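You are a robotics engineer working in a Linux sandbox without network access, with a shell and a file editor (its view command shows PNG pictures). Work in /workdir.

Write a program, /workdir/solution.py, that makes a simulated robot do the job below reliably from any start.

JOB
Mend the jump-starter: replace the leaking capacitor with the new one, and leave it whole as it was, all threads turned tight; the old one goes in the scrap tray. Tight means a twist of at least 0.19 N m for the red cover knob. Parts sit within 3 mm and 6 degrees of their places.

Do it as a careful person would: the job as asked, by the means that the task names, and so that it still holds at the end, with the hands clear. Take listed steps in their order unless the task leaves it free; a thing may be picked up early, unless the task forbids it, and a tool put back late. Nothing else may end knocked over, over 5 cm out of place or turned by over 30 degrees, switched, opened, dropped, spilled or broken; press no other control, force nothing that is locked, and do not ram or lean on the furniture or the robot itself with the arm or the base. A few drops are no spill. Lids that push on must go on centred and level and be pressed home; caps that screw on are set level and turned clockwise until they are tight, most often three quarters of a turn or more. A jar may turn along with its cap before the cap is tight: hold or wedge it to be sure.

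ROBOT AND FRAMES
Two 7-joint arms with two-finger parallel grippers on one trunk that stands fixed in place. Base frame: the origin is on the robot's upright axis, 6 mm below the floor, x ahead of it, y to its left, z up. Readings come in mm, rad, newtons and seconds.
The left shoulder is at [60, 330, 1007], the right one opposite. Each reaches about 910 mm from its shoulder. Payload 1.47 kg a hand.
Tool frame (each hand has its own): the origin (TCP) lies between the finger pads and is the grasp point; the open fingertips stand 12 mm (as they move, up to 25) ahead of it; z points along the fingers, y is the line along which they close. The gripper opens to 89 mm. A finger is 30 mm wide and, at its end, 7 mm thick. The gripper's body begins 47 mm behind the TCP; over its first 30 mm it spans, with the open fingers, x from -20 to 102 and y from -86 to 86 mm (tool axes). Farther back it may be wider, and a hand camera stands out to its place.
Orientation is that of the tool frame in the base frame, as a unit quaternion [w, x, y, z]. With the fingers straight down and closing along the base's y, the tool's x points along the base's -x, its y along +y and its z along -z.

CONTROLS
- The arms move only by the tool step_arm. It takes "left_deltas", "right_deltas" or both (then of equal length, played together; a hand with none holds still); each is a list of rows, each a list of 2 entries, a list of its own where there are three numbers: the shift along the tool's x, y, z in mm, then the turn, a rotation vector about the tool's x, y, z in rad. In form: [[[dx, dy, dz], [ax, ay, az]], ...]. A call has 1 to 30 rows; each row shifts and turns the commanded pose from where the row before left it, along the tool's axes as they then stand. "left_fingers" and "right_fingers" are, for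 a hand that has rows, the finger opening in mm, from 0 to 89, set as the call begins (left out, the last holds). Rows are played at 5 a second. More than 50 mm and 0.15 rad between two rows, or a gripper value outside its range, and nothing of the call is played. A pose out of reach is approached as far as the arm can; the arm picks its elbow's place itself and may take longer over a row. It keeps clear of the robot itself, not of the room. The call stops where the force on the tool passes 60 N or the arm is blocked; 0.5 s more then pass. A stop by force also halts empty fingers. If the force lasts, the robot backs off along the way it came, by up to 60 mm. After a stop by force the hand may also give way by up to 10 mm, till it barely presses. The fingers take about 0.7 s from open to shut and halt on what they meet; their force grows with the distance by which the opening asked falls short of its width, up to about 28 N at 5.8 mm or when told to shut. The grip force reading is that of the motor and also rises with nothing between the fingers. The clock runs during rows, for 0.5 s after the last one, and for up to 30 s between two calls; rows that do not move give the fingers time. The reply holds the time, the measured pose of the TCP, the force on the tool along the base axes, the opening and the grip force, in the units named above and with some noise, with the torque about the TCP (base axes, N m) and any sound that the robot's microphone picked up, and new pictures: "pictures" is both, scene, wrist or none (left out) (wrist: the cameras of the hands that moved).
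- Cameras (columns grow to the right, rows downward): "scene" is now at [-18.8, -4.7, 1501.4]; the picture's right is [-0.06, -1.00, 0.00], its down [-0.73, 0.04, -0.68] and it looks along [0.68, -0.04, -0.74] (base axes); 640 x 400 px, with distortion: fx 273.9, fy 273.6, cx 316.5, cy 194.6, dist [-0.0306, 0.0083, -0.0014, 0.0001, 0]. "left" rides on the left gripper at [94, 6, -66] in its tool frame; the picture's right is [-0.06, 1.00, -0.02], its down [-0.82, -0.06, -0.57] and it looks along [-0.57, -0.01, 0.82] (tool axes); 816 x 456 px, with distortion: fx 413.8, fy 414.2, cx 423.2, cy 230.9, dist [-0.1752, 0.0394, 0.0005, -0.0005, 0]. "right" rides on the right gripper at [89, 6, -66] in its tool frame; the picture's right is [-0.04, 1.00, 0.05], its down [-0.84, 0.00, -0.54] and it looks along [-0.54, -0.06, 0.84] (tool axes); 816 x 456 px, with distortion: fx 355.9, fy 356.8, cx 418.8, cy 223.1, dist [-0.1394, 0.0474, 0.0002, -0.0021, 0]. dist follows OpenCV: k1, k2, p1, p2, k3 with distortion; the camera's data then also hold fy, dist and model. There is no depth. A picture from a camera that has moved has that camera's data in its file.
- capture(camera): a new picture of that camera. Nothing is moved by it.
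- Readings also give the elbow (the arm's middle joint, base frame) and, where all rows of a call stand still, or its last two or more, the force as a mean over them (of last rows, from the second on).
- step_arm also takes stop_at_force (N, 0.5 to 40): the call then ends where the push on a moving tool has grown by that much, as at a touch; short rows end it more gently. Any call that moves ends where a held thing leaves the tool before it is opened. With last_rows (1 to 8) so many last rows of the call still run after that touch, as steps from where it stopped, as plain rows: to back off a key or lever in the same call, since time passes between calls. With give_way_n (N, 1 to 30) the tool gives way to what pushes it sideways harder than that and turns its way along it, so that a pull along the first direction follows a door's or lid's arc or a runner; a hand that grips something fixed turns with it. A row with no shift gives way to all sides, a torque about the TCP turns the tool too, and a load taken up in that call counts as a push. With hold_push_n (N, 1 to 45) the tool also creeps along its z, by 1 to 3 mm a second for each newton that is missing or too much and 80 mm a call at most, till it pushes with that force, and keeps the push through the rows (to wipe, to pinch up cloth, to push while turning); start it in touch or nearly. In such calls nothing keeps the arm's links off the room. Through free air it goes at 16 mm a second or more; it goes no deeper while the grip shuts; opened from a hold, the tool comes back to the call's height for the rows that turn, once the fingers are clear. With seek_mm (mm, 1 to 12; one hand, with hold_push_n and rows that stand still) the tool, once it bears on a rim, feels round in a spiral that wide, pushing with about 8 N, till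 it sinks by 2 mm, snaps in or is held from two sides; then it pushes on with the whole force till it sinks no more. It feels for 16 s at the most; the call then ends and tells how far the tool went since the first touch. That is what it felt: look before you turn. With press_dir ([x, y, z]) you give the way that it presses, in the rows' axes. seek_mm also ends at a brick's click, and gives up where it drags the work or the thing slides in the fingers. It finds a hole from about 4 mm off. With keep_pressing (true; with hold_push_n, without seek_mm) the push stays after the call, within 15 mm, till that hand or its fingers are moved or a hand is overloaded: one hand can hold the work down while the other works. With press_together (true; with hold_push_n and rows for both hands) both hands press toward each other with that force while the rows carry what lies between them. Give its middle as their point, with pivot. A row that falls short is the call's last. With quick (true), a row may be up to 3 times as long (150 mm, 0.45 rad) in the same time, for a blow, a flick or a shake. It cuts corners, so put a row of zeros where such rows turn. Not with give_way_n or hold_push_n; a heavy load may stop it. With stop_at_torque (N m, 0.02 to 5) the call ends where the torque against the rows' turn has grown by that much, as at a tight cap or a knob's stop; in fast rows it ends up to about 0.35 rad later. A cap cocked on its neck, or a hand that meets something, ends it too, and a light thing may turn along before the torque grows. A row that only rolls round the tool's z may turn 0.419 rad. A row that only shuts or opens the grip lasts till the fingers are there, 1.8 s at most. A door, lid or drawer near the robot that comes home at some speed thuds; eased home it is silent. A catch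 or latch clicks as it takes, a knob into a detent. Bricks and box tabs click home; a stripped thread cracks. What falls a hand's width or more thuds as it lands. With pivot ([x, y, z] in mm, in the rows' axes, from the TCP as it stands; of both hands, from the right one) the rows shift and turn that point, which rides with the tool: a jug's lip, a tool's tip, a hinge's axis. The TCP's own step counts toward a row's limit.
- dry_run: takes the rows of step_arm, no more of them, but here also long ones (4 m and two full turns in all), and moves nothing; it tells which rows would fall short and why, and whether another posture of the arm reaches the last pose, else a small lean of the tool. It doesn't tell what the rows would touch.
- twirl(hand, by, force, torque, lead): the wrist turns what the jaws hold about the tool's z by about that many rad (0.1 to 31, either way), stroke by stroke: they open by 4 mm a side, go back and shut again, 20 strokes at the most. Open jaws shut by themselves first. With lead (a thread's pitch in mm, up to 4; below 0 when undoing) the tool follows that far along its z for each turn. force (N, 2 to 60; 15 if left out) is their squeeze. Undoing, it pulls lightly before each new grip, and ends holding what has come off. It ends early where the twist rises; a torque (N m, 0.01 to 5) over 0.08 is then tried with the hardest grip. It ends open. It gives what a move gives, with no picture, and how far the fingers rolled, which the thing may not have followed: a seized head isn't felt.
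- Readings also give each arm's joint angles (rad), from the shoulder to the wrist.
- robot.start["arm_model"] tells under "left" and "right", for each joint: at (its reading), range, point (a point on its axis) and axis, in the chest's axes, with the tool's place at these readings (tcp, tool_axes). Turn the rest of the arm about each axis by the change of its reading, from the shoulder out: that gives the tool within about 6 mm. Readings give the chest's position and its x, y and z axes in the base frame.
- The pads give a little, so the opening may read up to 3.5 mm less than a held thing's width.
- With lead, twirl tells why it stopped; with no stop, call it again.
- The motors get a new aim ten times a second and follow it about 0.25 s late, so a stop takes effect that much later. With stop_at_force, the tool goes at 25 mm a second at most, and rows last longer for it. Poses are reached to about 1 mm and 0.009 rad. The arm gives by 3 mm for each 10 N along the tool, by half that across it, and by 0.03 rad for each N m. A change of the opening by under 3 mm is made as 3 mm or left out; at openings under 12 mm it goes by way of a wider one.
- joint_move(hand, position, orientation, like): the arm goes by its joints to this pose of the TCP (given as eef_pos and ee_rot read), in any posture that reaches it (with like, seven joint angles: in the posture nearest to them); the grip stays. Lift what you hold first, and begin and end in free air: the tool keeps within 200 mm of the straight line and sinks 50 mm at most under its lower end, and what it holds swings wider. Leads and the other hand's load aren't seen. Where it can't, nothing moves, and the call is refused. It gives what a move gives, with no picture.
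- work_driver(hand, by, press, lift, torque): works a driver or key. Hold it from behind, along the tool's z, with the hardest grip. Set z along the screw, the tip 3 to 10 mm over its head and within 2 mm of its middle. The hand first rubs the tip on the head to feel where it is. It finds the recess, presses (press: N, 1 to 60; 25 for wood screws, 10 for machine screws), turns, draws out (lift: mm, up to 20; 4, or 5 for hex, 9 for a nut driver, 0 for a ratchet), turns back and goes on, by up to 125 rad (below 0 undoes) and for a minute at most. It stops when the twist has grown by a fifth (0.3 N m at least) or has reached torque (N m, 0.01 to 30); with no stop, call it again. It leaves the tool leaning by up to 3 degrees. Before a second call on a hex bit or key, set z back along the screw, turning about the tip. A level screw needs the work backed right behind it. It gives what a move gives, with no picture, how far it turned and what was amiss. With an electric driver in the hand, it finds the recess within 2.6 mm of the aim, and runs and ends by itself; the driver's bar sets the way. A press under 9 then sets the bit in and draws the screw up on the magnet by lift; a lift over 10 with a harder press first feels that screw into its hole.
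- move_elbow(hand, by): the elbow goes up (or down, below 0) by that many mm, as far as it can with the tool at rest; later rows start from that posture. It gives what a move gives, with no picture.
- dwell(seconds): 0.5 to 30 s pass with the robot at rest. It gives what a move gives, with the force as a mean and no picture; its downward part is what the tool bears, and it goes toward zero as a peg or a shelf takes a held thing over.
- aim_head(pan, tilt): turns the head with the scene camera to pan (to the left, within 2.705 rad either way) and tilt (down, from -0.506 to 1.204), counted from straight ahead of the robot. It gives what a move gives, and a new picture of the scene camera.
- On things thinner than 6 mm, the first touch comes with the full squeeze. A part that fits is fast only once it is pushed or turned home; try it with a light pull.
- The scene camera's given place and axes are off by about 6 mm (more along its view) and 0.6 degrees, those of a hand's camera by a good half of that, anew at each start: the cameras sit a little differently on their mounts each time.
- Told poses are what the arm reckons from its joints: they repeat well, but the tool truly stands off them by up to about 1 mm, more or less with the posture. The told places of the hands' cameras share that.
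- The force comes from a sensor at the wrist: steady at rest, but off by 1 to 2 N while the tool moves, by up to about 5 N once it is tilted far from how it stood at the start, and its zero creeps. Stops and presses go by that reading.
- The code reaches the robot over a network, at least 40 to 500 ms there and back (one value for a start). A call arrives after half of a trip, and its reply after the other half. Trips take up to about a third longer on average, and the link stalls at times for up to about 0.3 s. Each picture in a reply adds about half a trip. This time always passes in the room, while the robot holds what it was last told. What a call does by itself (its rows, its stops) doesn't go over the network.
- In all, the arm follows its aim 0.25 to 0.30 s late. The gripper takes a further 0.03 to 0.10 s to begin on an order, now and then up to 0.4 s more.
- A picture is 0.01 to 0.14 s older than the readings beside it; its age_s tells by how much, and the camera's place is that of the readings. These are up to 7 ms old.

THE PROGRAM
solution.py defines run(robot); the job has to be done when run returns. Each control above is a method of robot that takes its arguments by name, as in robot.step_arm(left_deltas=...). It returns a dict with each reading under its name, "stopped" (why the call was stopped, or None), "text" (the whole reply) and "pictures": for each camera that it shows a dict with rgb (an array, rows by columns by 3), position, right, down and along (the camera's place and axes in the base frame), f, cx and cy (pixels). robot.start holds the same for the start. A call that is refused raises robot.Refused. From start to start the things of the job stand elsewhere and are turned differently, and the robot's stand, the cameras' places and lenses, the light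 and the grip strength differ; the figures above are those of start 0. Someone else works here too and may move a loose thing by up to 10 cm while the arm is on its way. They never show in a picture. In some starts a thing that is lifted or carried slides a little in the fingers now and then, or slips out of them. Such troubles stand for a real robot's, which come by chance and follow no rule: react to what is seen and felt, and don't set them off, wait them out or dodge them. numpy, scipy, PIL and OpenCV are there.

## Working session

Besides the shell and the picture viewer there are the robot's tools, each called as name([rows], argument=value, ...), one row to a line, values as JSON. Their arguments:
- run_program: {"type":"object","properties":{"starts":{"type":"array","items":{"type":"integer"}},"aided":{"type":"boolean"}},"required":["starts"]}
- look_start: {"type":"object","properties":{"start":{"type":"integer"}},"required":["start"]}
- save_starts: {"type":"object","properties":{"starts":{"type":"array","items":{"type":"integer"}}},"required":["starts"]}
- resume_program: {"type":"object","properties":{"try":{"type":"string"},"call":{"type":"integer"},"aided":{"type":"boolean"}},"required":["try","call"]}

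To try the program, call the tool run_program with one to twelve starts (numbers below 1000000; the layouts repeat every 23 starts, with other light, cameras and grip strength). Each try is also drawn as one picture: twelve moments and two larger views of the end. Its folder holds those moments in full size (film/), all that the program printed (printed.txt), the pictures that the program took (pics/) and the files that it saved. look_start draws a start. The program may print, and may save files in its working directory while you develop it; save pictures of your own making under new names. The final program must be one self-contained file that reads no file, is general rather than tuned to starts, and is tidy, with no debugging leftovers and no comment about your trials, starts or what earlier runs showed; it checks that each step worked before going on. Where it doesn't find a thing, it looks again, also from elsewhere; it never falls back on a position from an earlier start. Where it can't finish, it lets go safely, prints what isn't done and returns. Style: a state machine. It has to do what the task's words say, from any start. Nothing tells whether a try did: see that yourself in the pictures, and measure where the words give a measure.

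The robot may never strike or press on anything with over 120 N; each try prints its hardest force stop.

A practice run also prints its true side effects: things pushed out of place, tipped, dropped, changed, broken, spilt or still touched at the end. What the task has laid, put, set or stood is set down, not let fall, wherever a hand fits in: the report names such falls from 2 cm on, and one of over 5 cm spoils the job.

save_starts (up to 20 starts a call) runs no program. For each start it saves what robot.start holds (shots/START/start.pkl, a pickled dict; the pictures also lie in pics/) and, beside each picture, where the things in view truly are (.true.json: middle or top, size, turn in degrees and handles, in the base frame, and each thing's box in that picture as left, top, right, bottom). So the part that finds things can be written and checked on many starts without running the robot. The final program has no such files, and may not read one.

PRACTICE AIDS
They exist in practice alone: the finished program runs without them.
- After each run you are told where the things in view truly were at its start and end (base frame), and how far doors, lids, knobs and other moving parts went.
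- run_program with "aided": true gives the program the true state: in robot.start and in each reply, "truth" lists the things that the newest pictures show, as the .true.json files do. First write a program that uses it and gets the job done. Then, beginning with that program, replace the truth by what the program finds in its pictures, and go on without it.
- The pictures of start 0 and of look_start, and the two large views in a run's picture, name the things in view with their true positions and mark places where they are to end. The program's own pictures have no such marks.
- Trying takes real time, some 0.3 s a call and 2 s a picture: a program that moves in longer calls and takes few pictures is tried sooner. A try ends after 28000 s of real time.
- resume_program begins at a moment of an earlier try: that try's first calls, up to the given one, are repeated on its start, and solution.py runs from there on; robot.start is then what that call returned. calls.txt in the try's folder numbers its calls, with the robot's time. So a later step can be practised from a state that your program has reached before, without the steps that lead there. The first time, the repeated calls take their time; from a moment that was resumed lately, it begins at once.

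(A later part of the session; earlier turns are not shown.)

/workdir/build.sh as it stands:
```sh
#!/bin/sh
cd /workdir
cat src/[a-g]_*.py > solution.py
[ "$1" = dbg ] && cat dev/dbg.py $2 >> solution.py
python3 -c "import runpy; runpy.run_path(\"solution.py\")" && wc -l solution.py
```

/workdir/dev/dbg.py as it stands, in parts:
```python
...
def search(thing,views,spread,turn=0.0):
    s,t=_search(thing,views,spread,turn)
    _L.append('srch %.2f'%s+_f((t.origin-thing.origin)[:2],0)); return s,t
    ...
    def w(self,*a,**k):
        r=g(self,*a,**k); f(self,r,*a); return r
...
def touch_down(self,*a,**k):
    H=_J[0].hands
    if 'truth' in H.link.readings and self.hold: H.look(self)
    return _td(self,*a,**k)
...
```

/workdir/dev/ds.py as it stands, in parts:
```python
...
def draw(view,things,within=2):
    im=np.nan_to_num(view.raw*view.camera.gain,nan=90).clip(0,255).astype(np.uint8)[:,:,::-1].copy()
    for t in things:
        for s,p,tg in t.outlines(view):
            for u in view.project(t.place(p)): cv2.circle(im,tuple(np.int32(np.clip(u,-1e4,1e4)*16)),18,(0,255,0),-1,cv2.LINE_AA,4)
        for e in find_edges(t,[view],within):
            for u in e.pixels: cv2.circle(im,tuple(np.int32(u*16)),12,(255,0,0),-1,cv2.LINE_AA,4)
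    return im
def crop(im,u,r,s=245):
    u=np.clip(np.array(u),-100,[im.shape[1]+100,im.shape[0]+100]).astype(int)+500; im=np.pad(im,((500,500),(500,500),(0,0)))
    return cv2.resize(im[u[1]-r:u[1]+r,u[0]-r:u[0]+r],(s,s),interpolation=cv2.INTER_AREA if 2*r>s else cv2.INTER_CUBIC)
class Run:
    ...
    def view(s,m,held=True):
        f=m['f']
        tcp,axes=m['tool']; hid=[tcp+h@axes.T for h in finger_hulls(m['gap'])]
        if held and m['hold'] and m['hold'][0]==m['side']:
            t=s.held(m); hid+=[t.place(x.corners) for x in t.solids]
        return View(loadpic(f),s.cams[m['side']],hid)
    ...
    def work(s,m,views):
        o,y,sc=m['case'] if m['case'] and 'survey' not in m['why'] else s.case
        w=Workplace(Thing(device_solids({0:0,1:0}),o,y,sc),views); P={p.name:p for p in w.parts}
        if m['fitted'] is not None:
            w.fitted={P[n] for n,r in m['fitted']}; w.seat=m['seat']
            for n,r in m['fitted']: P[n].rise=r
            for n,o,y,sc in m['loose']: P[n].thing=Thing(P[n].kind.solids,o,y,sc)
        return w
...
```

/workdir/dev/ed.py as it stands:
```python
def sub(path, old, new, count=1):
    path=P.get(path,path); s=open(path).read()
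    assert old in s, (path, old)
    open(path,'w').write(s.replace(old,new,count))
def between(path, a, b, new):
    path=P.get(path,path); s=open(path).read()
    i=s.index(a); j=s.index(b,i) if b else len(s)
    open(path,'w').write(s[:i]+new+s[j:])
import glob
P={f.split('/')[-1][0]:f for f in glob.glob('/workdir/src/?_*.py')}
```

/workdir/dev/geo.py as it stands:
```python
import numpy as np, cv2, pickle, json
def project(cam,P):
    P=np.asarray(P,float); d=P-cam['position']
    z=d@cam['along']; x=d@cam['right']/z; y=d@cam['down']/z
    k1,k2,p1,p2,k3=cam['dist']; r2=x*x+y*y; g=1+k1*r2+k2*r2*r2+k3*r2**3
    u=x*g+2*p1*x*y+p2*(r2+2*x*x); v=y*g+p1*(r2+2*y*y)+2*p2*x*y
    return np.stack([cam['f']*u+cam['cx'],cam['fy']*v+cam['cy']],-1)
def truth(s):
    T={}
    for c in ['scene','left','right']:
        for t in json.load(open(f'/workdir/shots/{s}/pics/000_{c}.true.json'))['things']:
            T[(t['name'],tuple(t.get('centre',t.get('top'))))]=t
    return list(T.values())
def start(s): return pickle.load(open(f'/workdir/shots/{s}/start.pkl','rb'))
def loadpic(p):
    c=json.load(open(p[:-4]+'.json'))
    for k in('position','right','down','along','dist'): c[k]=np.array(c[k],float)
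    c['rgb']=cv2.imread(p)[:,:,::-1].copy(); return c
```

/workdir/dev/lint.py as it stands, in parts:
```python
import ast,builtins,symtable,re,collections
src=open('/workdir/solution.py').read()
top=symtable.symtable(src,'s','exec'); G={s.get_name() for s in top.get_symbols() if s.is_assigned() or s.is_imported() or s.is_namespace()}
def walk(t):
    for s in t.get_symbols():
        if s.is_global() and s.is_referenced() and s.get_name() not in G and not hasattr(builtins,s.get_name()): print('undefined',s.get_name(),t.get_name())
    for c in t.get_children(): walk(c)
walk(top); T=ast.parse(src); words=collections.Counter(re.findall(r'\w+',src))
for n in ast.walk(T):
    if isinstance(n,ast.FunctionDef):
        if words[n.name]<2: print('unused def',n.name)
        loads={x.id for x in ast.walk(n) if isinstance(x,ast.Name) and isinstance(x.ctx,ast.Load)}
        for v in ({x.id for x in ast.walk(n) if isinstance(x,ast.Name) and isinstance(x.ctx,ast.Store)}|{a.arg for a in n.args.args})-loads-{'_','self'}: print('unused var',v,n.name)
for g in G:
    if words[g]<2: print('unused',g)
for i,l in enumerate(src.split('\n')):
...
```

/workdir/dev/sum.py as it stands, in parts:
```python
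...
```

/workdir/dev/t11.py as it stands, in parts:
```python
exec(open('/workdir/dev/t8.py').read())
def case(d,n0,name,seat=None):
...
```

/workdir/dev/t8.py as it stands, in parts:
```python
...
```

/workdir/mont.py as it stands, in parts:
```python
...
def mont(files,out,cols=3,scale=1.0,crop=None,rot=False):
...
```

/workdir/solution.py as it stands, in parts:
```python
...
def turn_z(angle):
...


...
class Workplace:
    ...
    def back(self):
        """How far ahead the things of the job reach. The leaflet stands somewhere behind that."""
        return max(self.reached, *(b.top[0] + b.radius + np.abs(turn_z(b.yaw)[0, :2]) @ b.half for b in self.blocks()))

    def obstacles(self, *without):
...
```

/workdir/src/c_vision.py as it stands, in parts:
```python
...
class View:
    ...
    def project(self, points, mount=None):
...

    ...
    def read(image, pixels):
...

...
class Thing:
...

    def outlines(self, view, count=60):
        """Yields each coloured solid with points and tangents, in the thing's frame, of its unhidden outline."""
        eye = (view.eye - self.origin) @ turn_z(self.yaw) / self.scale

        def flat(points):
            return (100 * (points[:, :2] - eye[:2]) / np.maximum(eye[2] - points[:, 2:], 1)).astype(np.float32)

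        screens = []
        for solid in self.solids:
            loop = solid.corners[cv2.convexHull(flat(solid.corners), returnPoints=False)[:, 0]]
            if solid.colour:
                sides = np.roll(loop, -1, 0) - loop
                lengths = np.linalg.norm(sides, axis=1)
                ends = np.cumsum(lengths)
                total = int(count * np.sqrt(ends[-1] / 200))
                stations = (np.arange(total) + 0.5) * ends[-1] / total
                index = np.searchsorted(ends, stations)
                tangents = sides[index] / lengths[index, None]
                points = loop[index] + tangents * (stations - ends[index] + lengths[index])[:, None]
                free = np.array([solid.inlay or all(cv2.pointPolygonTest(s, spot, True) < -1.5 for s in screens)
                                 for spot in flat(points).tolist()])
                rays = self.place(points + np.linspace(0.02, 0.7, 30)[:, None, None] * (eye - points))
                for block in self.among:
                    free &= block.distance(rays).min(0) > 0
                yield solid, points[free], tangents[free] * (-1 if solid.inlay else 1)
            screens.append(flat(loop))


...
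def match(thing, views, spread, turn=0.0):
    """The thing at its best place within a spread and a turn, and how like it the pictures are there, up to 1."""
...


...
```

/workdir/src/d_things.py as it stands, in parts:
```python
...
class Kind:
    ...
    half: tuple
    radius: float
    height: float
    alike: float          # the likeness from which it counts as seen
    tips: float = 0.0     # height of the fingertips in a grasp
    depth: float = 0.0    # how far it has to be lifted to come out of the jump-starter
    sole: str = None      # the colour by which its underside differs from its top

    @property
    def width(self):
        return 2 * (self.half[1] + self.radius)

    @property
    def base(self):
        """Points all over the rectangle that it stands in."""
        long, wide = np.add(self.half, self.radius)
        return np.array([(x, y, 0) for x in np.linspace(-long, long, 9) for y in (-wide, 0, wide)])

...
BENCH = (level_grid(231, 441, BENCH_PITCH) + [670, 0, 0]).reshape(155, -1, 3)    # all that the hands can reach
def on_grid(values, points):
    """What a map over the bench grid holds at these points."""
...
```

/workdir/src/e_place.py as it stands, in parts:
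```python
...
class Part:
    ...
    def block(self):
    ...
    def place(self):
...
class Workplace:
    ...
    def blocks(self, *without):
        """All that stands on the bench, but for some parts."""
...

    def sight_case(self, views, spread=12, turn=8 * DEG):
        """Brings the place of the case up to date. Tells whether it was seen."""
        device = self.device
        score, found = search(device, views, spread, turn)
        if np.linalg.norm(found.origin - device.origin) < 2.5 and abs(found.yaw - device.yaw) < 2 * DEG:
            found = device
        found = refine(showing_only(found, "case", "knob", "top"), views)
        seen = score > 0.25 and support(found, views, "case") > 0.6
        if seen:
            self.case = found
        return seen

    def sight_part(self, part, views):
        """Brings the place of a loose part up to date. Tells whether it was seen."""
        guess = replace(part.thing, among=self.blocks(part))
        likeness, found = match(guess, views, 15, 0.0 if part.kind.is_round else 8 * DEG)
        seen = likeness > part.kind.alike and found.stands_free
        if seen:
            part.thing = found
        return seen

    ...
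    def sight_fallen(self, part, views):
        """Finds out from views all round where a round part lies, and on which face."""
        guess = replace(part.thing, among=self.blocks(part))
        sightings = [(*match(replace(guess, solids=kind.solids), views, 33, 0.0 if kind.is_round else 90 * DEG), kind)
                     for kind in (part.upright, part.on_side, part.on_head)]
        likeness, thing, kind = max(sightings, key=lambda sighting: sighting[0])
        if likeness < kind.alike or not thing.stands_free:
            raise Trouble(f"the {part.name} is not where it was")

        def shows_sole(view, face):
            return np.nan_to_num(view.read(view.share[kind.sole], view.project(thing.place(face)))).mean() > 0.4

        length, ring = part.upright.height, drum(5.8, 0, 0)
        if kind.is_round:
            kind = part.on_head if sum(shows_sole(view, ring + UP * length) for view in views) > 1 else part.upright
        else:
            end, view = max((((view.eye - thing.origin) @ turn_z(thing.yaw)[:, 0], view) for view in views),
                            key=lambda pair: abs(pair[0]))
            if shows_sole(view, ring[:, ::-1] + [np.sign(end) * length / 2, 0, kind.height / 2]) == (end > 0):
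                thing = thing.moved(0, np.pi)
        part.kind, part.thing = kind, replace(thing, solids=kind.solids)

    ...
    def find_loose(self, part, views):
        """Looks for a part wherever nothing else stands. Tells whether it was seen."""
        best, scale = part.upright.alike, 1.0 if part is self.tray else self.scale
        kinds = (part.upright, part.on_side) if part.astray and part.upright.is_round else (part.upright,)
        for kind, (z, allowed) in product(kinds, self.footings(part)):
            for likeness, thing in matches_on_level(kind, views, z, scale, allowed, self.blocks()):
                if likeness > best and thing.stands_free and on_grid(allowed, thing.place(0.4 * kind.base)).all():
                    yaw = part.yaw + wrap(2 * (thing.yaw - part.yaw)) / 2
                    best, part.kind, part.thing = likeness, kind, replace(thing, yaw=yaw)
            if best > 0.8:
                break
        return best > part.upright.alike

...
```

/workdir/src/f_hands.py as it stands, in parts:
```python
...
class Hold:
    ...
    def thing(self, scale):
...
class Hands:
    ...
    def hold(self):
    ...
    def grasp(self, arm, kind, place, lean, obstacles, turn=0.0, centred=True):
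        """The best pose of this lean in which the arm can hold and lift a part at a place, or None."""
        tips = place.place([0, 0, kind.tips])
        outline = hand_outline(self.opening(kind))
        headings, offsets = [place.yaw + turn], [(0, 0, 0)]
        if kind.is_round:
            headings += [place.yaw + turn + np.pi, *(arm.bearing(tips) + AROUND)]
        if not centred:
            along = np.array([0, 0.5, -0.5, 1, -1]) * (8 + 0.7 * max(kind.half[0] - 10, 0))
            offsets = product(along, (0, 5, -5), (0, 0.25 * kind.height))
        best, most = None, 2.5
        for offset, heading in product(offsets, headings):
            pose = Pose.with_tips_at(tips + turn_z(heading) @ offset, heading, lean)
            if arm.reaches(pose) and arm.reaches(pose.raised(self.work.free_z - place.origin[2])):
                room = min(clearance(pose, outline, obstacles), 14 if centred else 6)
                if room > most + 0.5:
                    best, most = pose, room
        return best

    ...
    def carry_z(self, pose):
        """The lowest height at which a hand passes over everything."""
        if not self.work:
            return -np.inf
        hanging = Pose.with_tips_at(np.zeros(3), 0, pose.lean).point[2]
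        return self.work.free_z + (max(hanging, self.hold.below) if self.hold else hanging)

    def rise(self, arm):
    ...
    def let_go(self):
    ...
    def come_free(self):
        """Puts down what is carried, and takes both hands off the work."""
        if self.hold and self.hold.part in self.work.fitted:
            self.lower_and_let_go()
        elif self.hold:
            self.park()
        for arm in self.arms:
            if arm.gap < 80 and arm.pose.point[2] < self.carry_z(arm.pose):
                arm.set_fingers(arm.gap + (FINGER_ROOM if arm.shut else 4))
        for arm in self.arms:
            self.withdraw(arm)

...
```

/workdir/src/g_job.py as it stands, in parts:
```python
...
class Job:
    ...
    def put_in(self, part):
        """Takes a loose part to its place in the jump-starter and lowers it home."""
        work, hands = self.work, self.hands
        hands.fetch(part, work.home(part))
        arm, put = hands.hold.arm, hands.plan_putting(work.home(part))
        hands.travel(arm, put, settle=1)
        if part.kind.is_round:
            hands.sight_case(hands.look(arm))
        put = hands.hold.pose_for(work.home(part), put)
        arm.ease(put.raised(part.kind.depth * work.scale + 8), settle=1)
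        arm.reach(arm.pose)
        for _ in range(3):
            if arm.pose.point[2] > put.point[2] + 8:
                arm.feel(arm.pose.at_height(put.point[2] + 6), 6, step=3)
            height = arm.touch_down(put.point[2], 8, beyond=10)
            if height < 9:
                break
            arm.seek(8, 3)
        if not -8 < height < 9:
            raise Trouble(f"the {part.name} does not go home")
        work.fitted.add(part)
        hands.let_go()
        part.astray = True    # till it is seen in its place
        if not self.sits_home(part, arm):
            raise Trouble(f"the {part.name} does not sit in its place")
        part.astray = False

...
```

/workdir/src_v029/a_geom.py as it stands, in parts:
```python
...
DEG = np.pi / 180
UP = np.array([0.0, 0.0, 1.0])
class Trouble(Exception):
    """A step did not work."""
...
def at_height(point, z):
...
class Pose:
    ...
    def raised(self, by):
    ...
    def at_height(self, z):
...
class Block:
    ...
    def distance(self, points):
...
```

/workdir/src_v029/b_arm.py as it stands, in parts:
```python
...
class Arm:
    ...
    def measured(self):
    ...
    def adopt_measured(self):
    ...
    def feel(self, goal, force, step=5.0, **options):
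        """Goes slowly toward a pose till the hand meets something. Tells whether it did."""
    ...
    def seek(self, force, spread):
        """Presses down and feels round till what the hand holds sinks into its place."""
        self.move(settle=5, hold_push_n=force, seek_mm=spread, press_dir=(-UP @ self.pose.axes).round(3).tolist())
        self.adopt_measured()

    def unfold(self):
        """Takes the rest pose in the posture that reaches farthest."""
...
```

```bash
cd /workdir && N=22 python3 dev/sum.py runs/032* | cut -c1-125 | awk '{k=$0; sub(/^ *[0-9]+ /,"",k); if(!(s[k]++>=2) || /^##/) print; if(/^##/) delete s}'; cat > /tmp/p.py <<'E'
exec(open('/workdir/dev/ds.py').read())
ims=[]
for n in (131,132,138,141):
    R=Run('runs/032_start%d'%n); m=[m for m in R.M if 'recover' in m['why']][-1]; v=R.view(m)
    ims.append(crop(draw(v,[]),v.project(R.case[0]+[-40,50,20]),150,400))
mont(ims,'/tmp/a.png',4)
E
python3 /tmp/p.py
```

```text
## 032_start131 FAIL r+.02 l+.03
    184 inject: drop cover
    187 remove_cover: the cover has slipped out of the fingers
    199 OFF cover inf
    204 FIND cover up None
    216 OFF cover inf
    221 FIND cover up None
    240 put_right: the cover is not to be seen
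    293 put_right: the cover is not to be seen
## 032_start132 FAIL l+.02 r+.03
    189 inject: drop right knob
    193 remove_knob: the right knob has slipped out of the fingers
    208 FIND right knob up ('[642.2 68.6 747.1]', 'err [0.2 -0.4] yaw 11.6 z 0.1 tilt 180')
    217 FALLEN right knob head [642.0 68.8 747.1] -15 err [-0.0 -0.2] yaw 5.2 z 0.1 tilt 180
    232 HELD right knob err [0.2 -0.6] yaw 28.6 z 0.1 tilt 180
    238 HELD right knob err [0.3 -0.8] yaw 28.2 z -0.4 tilt 180
    250 FALLEN right knob head [744.9 279.4 747.1] -85 
    264 HELD right knob err [0.2 -1.0] yaw 36.2 z 0.1 tilt 180
    270 HELD right knob err [-3.1 9.7] yaw -88.2 z 1.2 tilt 90
    283 FALLEN right knob up [739.2 290.1 747.1] -79 err [-0.8 -0.9] yaw -62.0 z 0.1 tilt 0
    319 inject: drop cover
    323 remove_cover: the cover has slipped out of the fingers
    335 OFF cover inf
    340 FIND cover up ('[650.7 258.1 747.1]', 'err [-0.3 -0.9] yaw 0.0 z 0.1 tilt 0')
    375 PART False scrap tray [719.3 -71.4 747.1] err [2.3 -1.4] yaw -0.3 z 0.1 tilt 0
    376 scrap_capacitor: the scrap tray is not where it was
    388 PART False scrap tray [719.3 -71.4 747.1] 
    406 PART False scrap tray [719.3 -71.4 747.1] err [2.3 -1.4] yaw -0.3 z 0.1 tilt 0
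    467 PART False cover [650.8 258.0 747.1] err [-0.2 -1.0] yaw -0.0 z 0.1 tilt 0
    468 fit_cover: the cover is not where it was
    480 PART False scrap tray [719.3 -71.4 747.1] 
## 032_start134 OK l+.09 r+.09
    170 inject: drop right knob
    174 remove_knob: the right knob has slipped out of the fingers
    189 FIND right knob up ('[633.1 31.0 750.2]', 'err [0.1 -0.0] yaw -45.7 z 1.2 tilt 0')
    198 FALLEN right knob up [633.1 30.4 750.2] -2 err [0.1 -0.6] yaw -48.2 z 1.2 tilt 0
    278 PART False scrap tray [679.2 -84.0 750.2] err [2.2 -1.0] yaw 0.1 z 1.2 tilt 0
    279 scrap_capacitor: the scrap tray is not where it was
    291 PART False scrap tray [679.2 -84.0 750.2] 
    309 PART False scrap tray [679.2 -84.0 750.2] err [2.2 -1.0] yaw 0.1 z 1.2 tilt 0
    349 inject: drop new capacitor
    352 fit_capacitor: the new capacitor has slipped out of the fingers
    364 OFF new capacitor inf
    365 PART False scrap tray [679.2 -84.0 750.2] 
    383 OFF new capacitor inf
    418 FALLEN new capacitor side [585.6 51.9 750.2] 234 err [0.6 -0.1] yaw -90.0 z 7.2 tilt 90
    433 HELD new capacitor err [0.5 1.0] yaw 90.0 z 7.2 tilt 90
    439 HELD new capacitor err [0.7 2.4] yaw -45.9 z 10.1 tilt 1
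    453 FALLEN new capacitor up [664.7 311.8 750.2] -91 err [-0.3 -0.2] yaw -45.8 z 1.2 tilt 0
    540 inject: drop left knob
## 032_start136 OK l+.04 r+.05
    128 inject: drop left knob
    131 remove_knob: the left knob has slipped out of the fingers
    145 FIND left knob up ('[641.7 232.9 829.0]', 'err [0.7 -0.1] yaw -27.8 z -1.0 tilt 0')
    154 FALLEN left knob up [641.2 233.1 829.0] -2 err [0.2 0.1] yaw -29.0 z -1.0 tilt 0
    285 PART False scrap tray [655.8 12.0 744.3] err [2.8 3.0] yaw 0.1 z -0.7 tilt 0
    286 scrap_capacitor: the scrap tray is not where it was
    298 PART False scrap tray [655.8 12.0 744.3] 
    316 PART False scrap tray [655.8 12.0 744.3] err [2.8 3.0] yaw 0.1 z -0.7 tilt 0
    358 HELD new capacitor err [-0.4 1.3] yaw -43.3 z 15.9 tilt 0
    364 HELD new capacitor err [0.3 1.4] yaw -43.3 z 15.6 tilt 0
    375 HELD new capacitor err [-0.8 1.6] yaw -43.8 z 15.5 tilt 1
    386 HELD new capacitor err [-0.0 1.2] yaw -43.8 z 15.2 tilt 1
    393 fit_capacitor: the new capacitor does not go home
    400 HELD new capacitor err [-0.4 -0.6] yaw -43.7 z 15.8 tilt 2
    418 PART False scrap tray [655.8 12.0 744.3] 
## 032_start138 FAIL l+.09 r+.09
    219 inject: drop cover
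    222 remove_cover: the cover has slipped out of the fingers
    234 OFF cover inf
    239 FIND cover up None
    251 OFF cover inf
    256 FIND cover up None
    275 put_right: the cover is not to be seen
    328 put_right: the cover is not to be seen
## 032_start141 FAIL l+.03 r+.02
    121 inject: drop left knob
    125 remove_knob: the left knob has slipped out of the fingers
    140 FIND left knob up ('[686.4 289.9 737.5]', 'err [1.4 -0.1] yaw 80.1 z 1.5 tilt 0')
    149 FALLEN left knob up [687.0 289.5 737.5] -6 err [2.0 -0.5] yaw 75.8 z 1.5 tilt 0
    209 inject: drop right knob
    212 remove_knob: the right knob has slipped out of the fingers
    227 FIND right knob up ('[577.6 89.4 737.5]', 'err [0.6 -0.6] yaw 52.6 z 1.5 tilt 180')
    236 FALLEN right knob head [577.9 89.1 737.5] 15 err [0.9 -0.9] yaw 58.5 z 1.5 tilt 180
    251 HELD right knob err [0.6 -1.2] yaw 61.3 z 1.5 tilt 180
    257 HELD right knob err [-0.0 11.0] yaw -89.6 z 0.3 tilt 90
    271 FALLEN right knob up [593.4 324.8 737.5] -90 err [1.4 -0.2] yaw -36.4 z 1.5 tilt 0
    342 inject: drop leaking capacitor
    346 scrap_capacitor: the leaking capacitor has slipped out of the fingers
    358 OFF leaking capacitor inf
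    364 FIND leaking capacitor up ('[664.8 -15.3 741.5]', 'err [-0.2 -0.3] yaw -85.3 z 1.5 tilt 0')
    382 inject: drop new capacitor
    385 fit_capacitor: the new capacitor has slipped out of the fingers
    397 OFF new capacitor inf
    398 PART False scrap tray [664.7 -11.6 737.5] 
    416 OFF new capacitor inf
    417 PART False scrap tray [664.7 -11.6 737.5] err [0.7 0.4] yaw -0.5 z 1.5 tilt 0
```

View /tmp/a.png

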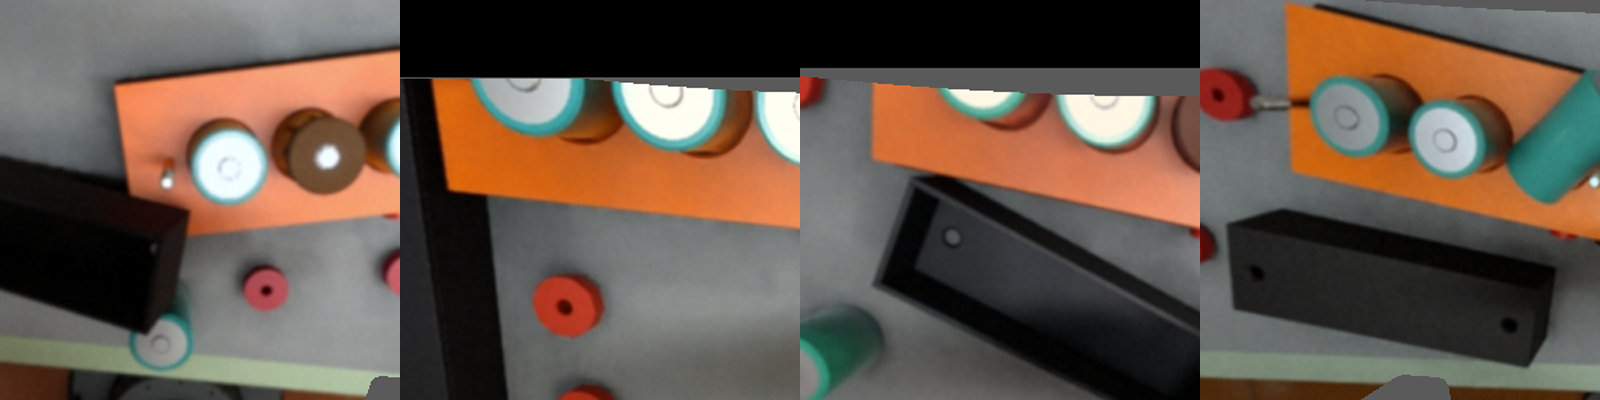

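```bash
cd /workdir && python3 - <<'E'
exec(open('dev/ed.py').read())
between('c','    @property\n    def stands_free','    def outlines(self, view','')
sub('e','and found.stands_free','and self.vacant(part, found)')
sub('e','not thing.stands_free','not self.vacant(part, thing)')
sub('e','and thing.stands_free and','and self.vacant(part, thing) and')
sub('e','''    def sight_case(self''','''    def vacant(self, part, place):
        """Whether a part can be at this place. Otherwise another thing there has been mistaken for it."""
        return part is self.tray or all(block.distance(place.origin + 6 * UP) > -4 for block in self.blocks(part))

    def sight_case(self''')
E
grep -n "cover" runs/032_start132/log.txt | sed -n '/^4[6-9]\|^[5-9]/p' | grep "PART\|FIND\|:fit_cover\|:put_r" | cut -c1-140 | head -8; echo; sed -n '340,402p' runs/032_start136/log.txt | grep -v "PIC" | cut -c1-175;  cat > /tmp/p.py <<'E'
exec(open('/workdir/dev/t8.py').read())
mat_room=lambda v,c:np.ones(BENCH.shape[:2])*50
R=Run('runs/032_start132'); ims=[]
for m in [m for m in R.M if 'pick_up' in m['why'] and m['loose'] and ('new capacitor',0.0) in m['fitted']][:2]:
    v=R.view(m); w=R.work(m,None); t=replace(w.cover.thing,among=w.blocks(w.cover)); l,t=match(t,[v],15,8*DEG); print(l)
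    ims.append(draw(v,[t]))
mont(ims,'/tmp/a.png',2,.6)
E
python3 /tmp/p.py
```

```text
467:   PART False cover [650.8 258.0 747.1] err [-0.2 -1.0] yaw -0.0 z 0.1 tilt 0 srch 0.72[1 0] sup 0.61
468:fit_cover: the cover is not where it was
481:   PART True cover [650.8 258.0 747.1] err [-0.2 -1.0] yaw -0.0 z 0.1 tilt 0 srch 0.85[0 0] sup 0.84
498:   PART True cover [650.9 258.0 747.1] err [-0.1 -1.0] yaw 0.0 z 0.1 tilt 0 srch 0.82[0 0] sup 0.80
515:   PART True cover [650.7 257.9 747.1] err [-0.3 -1.1] yaw 0.0 z 0.1 tilt 0 srch 0.82[0 0] sup 0.80
523:   PART False cover [650.7 257.9 747.1] err [-0.3 -1.1] yaw 0.0 z 0.1 tilt 0 srch 0.71[1 0] sup 0.62
524:fit_cover: the cover is not where it was
537:   PART True cover [650.6 258.1 747.1] err [-0.4 -0.9] yaw -0.0 z 0.1 tilt 0 srch 0.86[0 0] sup 0.82

   FIND scrap tray up None srch 0.85[-16 10] sup 0.68 srch 0.85[8 16] sup 0.68 srch 0.06[-31 25] sup 0.02 srch 0.50[-13 -27] sup 0.05
== STATE fit_capacitor
265 l t638 travel/look_at/pick_up [554.4 211.3 867.5] h-13.6 l-0.1 e[0.1 0.3 -0.2] F[-0.1 -0.3 0.7] tw-0.02 g 49.7
   PART True new capacitor [551.4 212.0 744.3] err [0.4 0.0] yaw -30.6 z -0.7 tilt 0 srch 0.81[-1 1] sup 0.84
267 l t640 travel/pick_up/fetch [551.6 212.0 867.1] h-13.6 l-0.1 e[0.2 -0.0 -0.6] F[-0.5 -0.3 0.4] tw-0.01 g 49.7
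268 l t643 ease/pick_up/fetch [551.3 212.3 829.5] h-13.6 l-0.2 e[-0.2 0.3 -0.4] F[-0.2 -0.4 0.6] tw-0.01 g 49.7
   PART True new capacitor [551.5 212.2 744.3] err [0.5 0.2] yaw -30.1 z -0.7 tilt 0 srch 0.75[1 1] sup 0.82
270 l t645 reach/straddle/pick_up [551.4 212.3 829.7] h-13.1 l-0.1 e[-0.2 0.1 -0.2] F[-0.5 -0.3 0.5] tw-0.02 g 49.7
271 l t648 ease/straddle/pick_up [551.7 212.1 787.9] h-13.1 l-0.1 e[0.1 -0.1 -0.4] F[-0.2 -0.2 0.7] tw-0.01 g 49.7
272 l t650 set_fingers/shut_on/take_hold [551.8 212.1 788.1] h-13.1 l-0.1 e[0.2 -0.1 -0.2] F[-0.3 -0.2 0.6] tw-0.01 g 33.5
   HOLD -0.3 43.8
   HELD new capacitor err [0.5 0.2] yaw -39.1 z -0.7 tilt 0
274 l t653 rise/travel/put_in [551.9 212.4 899.3] h-13.1 l-0.1 e[0.3 0.2 0.1] F[-0.5 -0.3 -0.8] tw-0.01 g 33.5
275 l t657 travel/put_in/fit_capacitor [673.6 145.5 898.7] h99.7 l0.2 e[0.4 0.6 -0.5] F[-0.6 -0.5 -0.2] tw-0.02 g 33.5
   HELD new capacitor err [-0.4 1.3] yaw -43.3 z 15.9 tilt 0
   CASE True [665.8 186.7 744.3] 99.50 s1.021 err [-0.4 -0.5] yaw -0.5 z -0.7 tilt 0 srch 0.93[-1 0] sup 0.96
277 l t661 ease/put_in/fit_capacitor [672.7 145.3 836.8] h99.7 l0.1 e[-0.0 0.1 -0.0] F[-0.4 -0.5 0.3] tw-0.01 g 33.5
278 l t664 put_in/fit_capacitor [673.2 145.6 822.4] h99.7 l0.1 e[0.5 0.4 10.9] F[-0.4 -0.2 1.2] tw-0.01 g 33.5
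     | stopped in row 8 (left hand): touch
   HELD new capacitor err [0.3 1.4] yaw -43.3 z 15.6 tilt 0
280 l t666 touch_down/touch_down/put_in [673.2 145.6 822.4] h99.7 l0.1 e[0.5 0.4 26.9] F[-0.6 -0.2 1.2] tw-0.02 g 33.5
     | stopped in row 5 (left hand): touch
281 l t668 touch_down/touch_down/put_in [673.2 145.6 822.4] h99.7 l0.1 e[0.5 0.4 26.9] F[-0.6 -0.3 1.2] tw-0.02 g 33.5
     | stopped in row 5 (left hand): touch
282 l t676 seek/put_in/fit_capacitor [668.7 147.0 822.4] h99.2 l-1.2 e[-4.1 1.7 0.0] F[-0.3 -0.4 0.7] tw-0.02 g 33.5
     | the left tool went since the first touch: [-4.5, 1.6, 0.2]
     | stopped in row 5 (left hand): it sank and bears again, or is held from two sides; the commanded pose is now the measured one
283 l t677 put_in/fit_capacitor [669.2 146.8 822.3] h99.2 l-1.2 e[0.5 -0.1 10.8] F[-0.8 -0.4 0.8] tw-0.01 g 33.5
     | stopped in row 4 (left hand): touch
   HELD new capacitor err [-0.8 1.6] yaw -43.8 z 15.5 tilt 1
285 l t680 touch_down/touch_down/put_in [669.8 146.2 822.0] h99.2 l-1.2 e[1.1 -0.8 26.5] F[-0.3 -0.6 0.8] tw-0.02 g 33.5
     | stopped in row 7 (left hand): touch
286 l t682 touch_down/touch_down/put_in [669.6 146.3 822.0] h99.2 l-1.2 e[0.9 -0.6 26.5] F[-0.8 -1.0 1.0] tw-0.02 g 33.5
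     | stopped in row 6 (left hand): touch
287 l t690 seek/put_in/fit_capacitor [666.5 147.9 822.4] h99.2 l-2.1 e[-2.1 0.9 0.4] F[-0.1 -0.1 1.3] tw-0.01 g 33.5
     | the left tool went since the first touch: [-3.1, 1.5, 0.4]
     | stopped in row 5 (left hand): it sank and bears again, or is held from two sides; the commanded pose is now the measured one
288 l t692 put_in/fit_capacitor [666.9 146.4 822.0] h99.2 l-2.2 e[0.4 -1.4 10.5] F[-0.4 -0.3 0.5] tw-0.01 g 33.5
     | stopped in row 4 (left hand): touch
   HELD new capacitor err [-0.0 1.2] yaw -43.8 z 15.2 tilt 1
290 l t695 touch_down/touch_down/put_in [667.4 146.7 821.9] h99.2 l-2.2 e[0.9 -1.1 26.4] F[-0.7 -0.5 1.1] tw-0.01 g 33.5
     | stopped in row 6 (left hand): touch
291 l t697 touch_down/touch_down/put_in [667.1 146.7 822.0] h99.2 l-2.2 e[0.6 -1.1 26.5] F[-0.7 -0.9 1.3] tw-0.01 g 33.5
     | stopped in row 6 (left hand): touch
292 l t714 seek/put_in/fit_capacitor [665.1 150.9 821.7] h100.2 l-2.7 e[-1.4 3.1 -0.3] F[-2.3 -1.3 9.3] tw-0.01 g 33.5
     | the left tool went since the first touch: [-2.0, 4.1, -0.3]
fit_capacitor: the new capacitor does not go home
293 l t716 rise/travel/set_down [663.5 152.2 891.2] h99.3 l-2.1 e[-1.6 1.3 -8.0] F[-0.5 -0.8 -0.2] tw-0.01 g 33.5
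294 l t723 travel/set_down/park [573.6 213.3 893.0] h-140.8 l-0.1 e[2.8 0.4 -6.2] F[-0.6 -1.0 0.7] tw-0.02 g 33.5
295 l t724 travel/set_down/park [570.5 215.0 892.4] h-148.8 l-0.0 e[-0.2 2.1 -6.8] F[-0.2 -0.9 0.1] tw-0.02 g 33.5
296 l t730 set_down/park/come_free [570.3 216.3 804.6] h-148.7 l-0.0 e[-0.4 3.4 7.5] F[-0.6 -0.4 0.9] tw-0.01 g 33.5
     | stopped in row 21 (left hand): touch
   HELD new capacitor err [-0.4 -0.6] yaw -43.7 z 15.8 tilt 2
298 l t732 touch_down/touch_down/set_down [569.8 216.0 804.6] h-148.8 l-0.0 e[-0.9 3.1 54.2] F[-0.4 -0.5 0.9] tw-0.02 g 33.5
     | stopped in row 3 (left hand): touch
0.6658088865847921
0.6665227611797493
```

View /tmp/a.png

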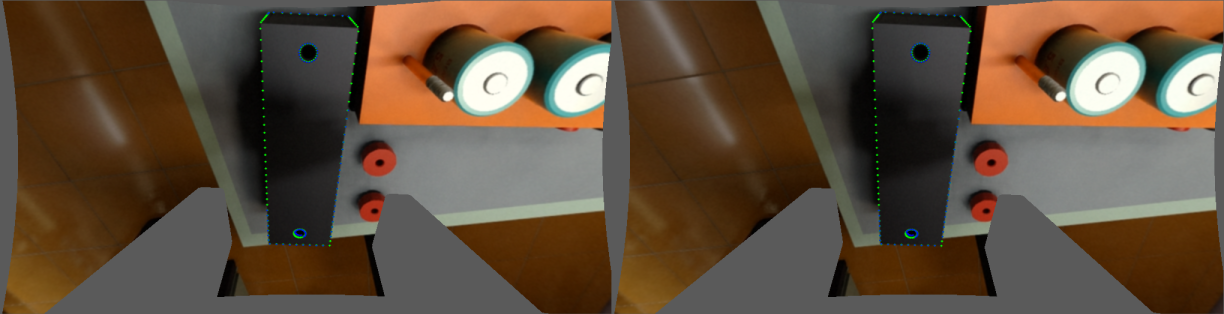

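```bash
cd /workdir && python3 - <<'E'
import glob,re
import numpy as np
for f in sorted(glob.glob('runs/*/log.txt')):
    first=None; last=None
    for i,l in enumerate(open(f)):
        if 'HOLD' in l or 'STATE' in l: first=None; last=None; st=l.split()[-1] if 'STATE' in l else st
        m=re.search(r'HELD (.*) err \[(\S+) (\S+)\] yaw (\S+) z (\S+) tilt (\d+)',l)
        if m and st!='put_right':
            v=np.array([float(m[k]) for k in (2,3,5,6)])
            if first is None: first=v if 'remove_knob'!=st else v*0; last=first
            if np.abs(v-last)[:3].max()>2.8 or abs(v-last)[3]>4: print(f[5:-8],i,st,m[1],(v-first).round(1)); last=v
E
```

```text
021_start69 442 fit_knob right knob [ 0.2 -2.   2.6  8. ]
021_start69 447 fit_knob right knob [0.5 0.8 1.1 0. ]
022_start71 123 remove_knob left knob [  3.   30.4   8.9 180. ]
022_start74 433 fit_knob right knob [ 0.2 -2.3  2.7 12. ]
022_start74 439 fit_knob right knob [-1.2 -1.7 -0.4  0. ]
022_start77 282 fit_cover cover [0.3 0.5 4.7 0. ]
022_start78 374 fit_knob right knob [ 0.6 -0.6  1.4  5. ]
022_start78 380 fit_knob right knob [ 0.4 -0.2 -0.9  0. ]
022_start80 297 fit_cover cover [-0.1  0.   5.   1. ]
022_start81 386 fit_knob right knob [ 0.8 -1.2  3.4 12. ]
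022_start81 391 fit_knob right knob [-0.2  0.9  0.3  1. ]
022_start83 401 fit_knob right knob [-0.5  0.1 -3.1  1. ]
025_start86 267 fit_capacitor new capacitor [0.6 1.1 2.9 0. ]
025_start93 317 fit_cover cover [0.2 0.8 5.6 0. ]
025_start96 379 fit_knob right knob [-0.2 -1.4  1.6  8. ]
025_start96 384 fit_knob right knob [-1.  -0.2 -0.4  0. ]
026_start84 186 remove_knob right knob [-0.5 -3.4 -0.3  1. ]
026_start84 214 remove_cover right knob [ 0.7 13.5 -3.4 90. ]
026_start91 204 remove_cover right knob [ 2.  13.7 -1.8 90. ]
026_start91 236 remove_cover right knob [  0.3   3.7 -12.6  89. ]
026_start96 205 remove_cover left knob [ 0.3 13.4  0.7 90. ]
027_start89 192 remove_cover right knob [ 1.1 12.6  0.8 90. ]
027_start89 395 remove_cover cover [ 0.2 -1.2 16.9  0. ]
027_start91 258 fit_capacitor new capacitor [  0.1  16.6 -26.1  91. ]
030_start209 219 scrap_capacitor leaking capacitor [-0.5 -1.2  3.3  0. ]
030_start209 287 fit_cover cover [1.  0.3 7.  1. ]
032_start132 125 remove_knob left knob [-0.3 -0.7 -3.6  1. ]
032_start136 357 fit_capacitor new capacitor [-0.9  1.1 16.6  0. ]
```

```bash
cd /workdir && python3 - <<'E'
exec(open('dev/ed.py').read())
sub('e','''        seen = likeness > part.kind.alike and self.vacant(part, found)
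''','''        as_expected = np.linalg.norm(found.origin - guess.origin) < 3
        seen = likeness > part.kind.alike * (0.78 if as_expected else 1) and self.vacant(part, found)
''')
sub('b','''        """Presses down and feels round till what the hand holds sinks into its place."""
''','''        """Presses down and feels round till what the hand holds sinks into its place. Tells whether it did."""
        before = self.measured.point[2]
''')
sub('b','''round(3).tolist())
        self.adopt_measured()
''','''round(3).tolist())
        self.adopt_measured()
        return self.pose.point[2] < before - 1
''')
between('g','''        for _ in range(3):
            if arm.pose.point[2] > put.point[2] + 8:''','''        work.fitted.add(part)
        hands.let_go()
        part.astray''','''        slide = 9 if part is work.cover else 18    # up to this height nothing but its seat can stop it
        for _ in range(3):
            if arm.pose.point[2] > put.point[2] + 8:
                arm.feel(arm.pose.at_height(put.point[2] + 6), 6, step=3)
            height = arm.touch_down(put.point[2], 8, beyond=10)
            if height < slide or not arm.seek(8, 3):
                break
        if not -8 < height < slide:
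            raise Trouble(f"the {part.name} does not go home")
''')
sub('d','''    @property
    def is_round(self):''','''    @property
    def sag(self):
        """How much higher it is carried, since it may slide down in the fingers."""
        return 8.0 if self.depth else 0.0

    @property
    def is_round(self):''')
sub('f','pose.raised(self.work.free_z - place.origin[2])','pose.raised(self.work.free_z + kind.sag - place.origin[2])')
sub('f','''        return self.work.free_z + (max(hanging, self.hold.below) if self.hold else hanging)
''','''        if self.hold:
            hanging = max(hanging, self.hold.below + self.hold.part.kind.sag)
        return self.work.free_z + hanging
''')
E
sed -n '/def put_in/,/def stand_up/p' src/g_job.py; ./build.sh && python3 dev/lint.py; OMP_NUM_THREADS=1 python3 dev/t9.py a | grep -c " ok$"; OMP_NUM_THREADS=1 python3 dev/t9.py a | grep "FAIL\|ASIDE\|^11 "
```

```text
    def put_in(self, part):
        """Takes a loose part to its place in the jump-starter and lowers it home."""
        work, hands = self.work, self.hands
        hands.fetch(part, work.home(part))
        arm, put = hands.hold.arm, hands.plan_putting(work.home(part))
        hands.travel(arm, put, settle=1)
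        if part.kind.is_round:
            hands.sight_case(hands.look(arm))
        put = hands.hold.pose_for(work.home(part), put)
        arm.ease(put.raised(part.kind.depth * work.scale + 8), settle=1)
        arm.reach(arm.pose)
        slide = 9 if part is work.cover else 18    # up to this height nothing but its seat can stop it
        for _ in range(3):
            if arm.pose.point[2] > put.point[2] + 8:
                arm.feel(arm.pose.at_height(put.point[2] + 6), 6, step=3)
            height = arm.touch_down(put.point[2], 8, beyond=10)
            if height < slide or not arm.seek(8, 3):
                break
        if not -8 < height < slide:
            raise Trouble(f"the {part.name} does not go home")
        work.fitted.add(part)
        hands.let_go()
        part.astray = True    # till it is seen in its place
        if not self.sits_home(part, arm):
            raise Trouble(f"the {part.name} does not sit in its place")
        part.astray = False

    def stand_up(self, part):
1827 solution.py
long 991
23
11 103 None None 3s k:l0(691,153,83) k:r0(571,-93,83) c:r4(583,45,83) o:r12 o:r4 o:r0 n:l28 n:l28 n:l28 c:r4 k:l0 k:r0 ok
```

```bash
cd /workdir && grep -c "seek/put_in" runs/*/log.txt | grep -v ":0"; python3 - <<'E'
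exec(open('dev/ed.py').read())
sub('e','''        return max(self.reached, *(b.top[0] + b.radius + np.abs(turn_z(b.yaw)[0, :2]) @ b.half for b in self.blocks()))
''','''        edges = [b.top[0] + b.radius + np.abs(turn_z(b.yaw)[0, :2]) @ b.half for b in self.blocks()]
        return max(self.reached, *edges)
''')
E
./build.sh && python3 dev/lint.py; sed -n 990,993p solution.py; ./build.sh dbg
```

```text
runs/022_start77/log.txt:3
runs/022_start80/log.txt:3
runs/032_start136/log.txt:3
1828 solution.py
long 992
        for kind, (z, allowed) in product(kinds, self.footings(part)):
            for likeness, thing in matches_on_level(kind, views, z, scale, allowed, self.blocks()):
                if likeness > best and self.vacant(part, thing) and on_grid(allowed, thing.place(0.4 * kind.base)).all():
                    yaw = part.yaw + wrap(2 * (thing.yaw - part.yaw)) / 2
1907 solution.py
```

```bash
cd /workdir && python3 - <<'E'
exec(open('dev/ed.py').read())
sub('e','''                if likeness > best and self.vacant(part, thing) and on_grid(allowed, thing.place(0.4 * kind.base)).all():
''','''                possible = self.vacant(part, thing) and on_grid(allowed, thing.place(0.4 * kind.base)).all()
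                if possible and likeness > best:
''')
E
./build.sh && python3 dev/lint.py; ./build.sh dbg
```

```text
1829 solution.py
1908 solution.py
```

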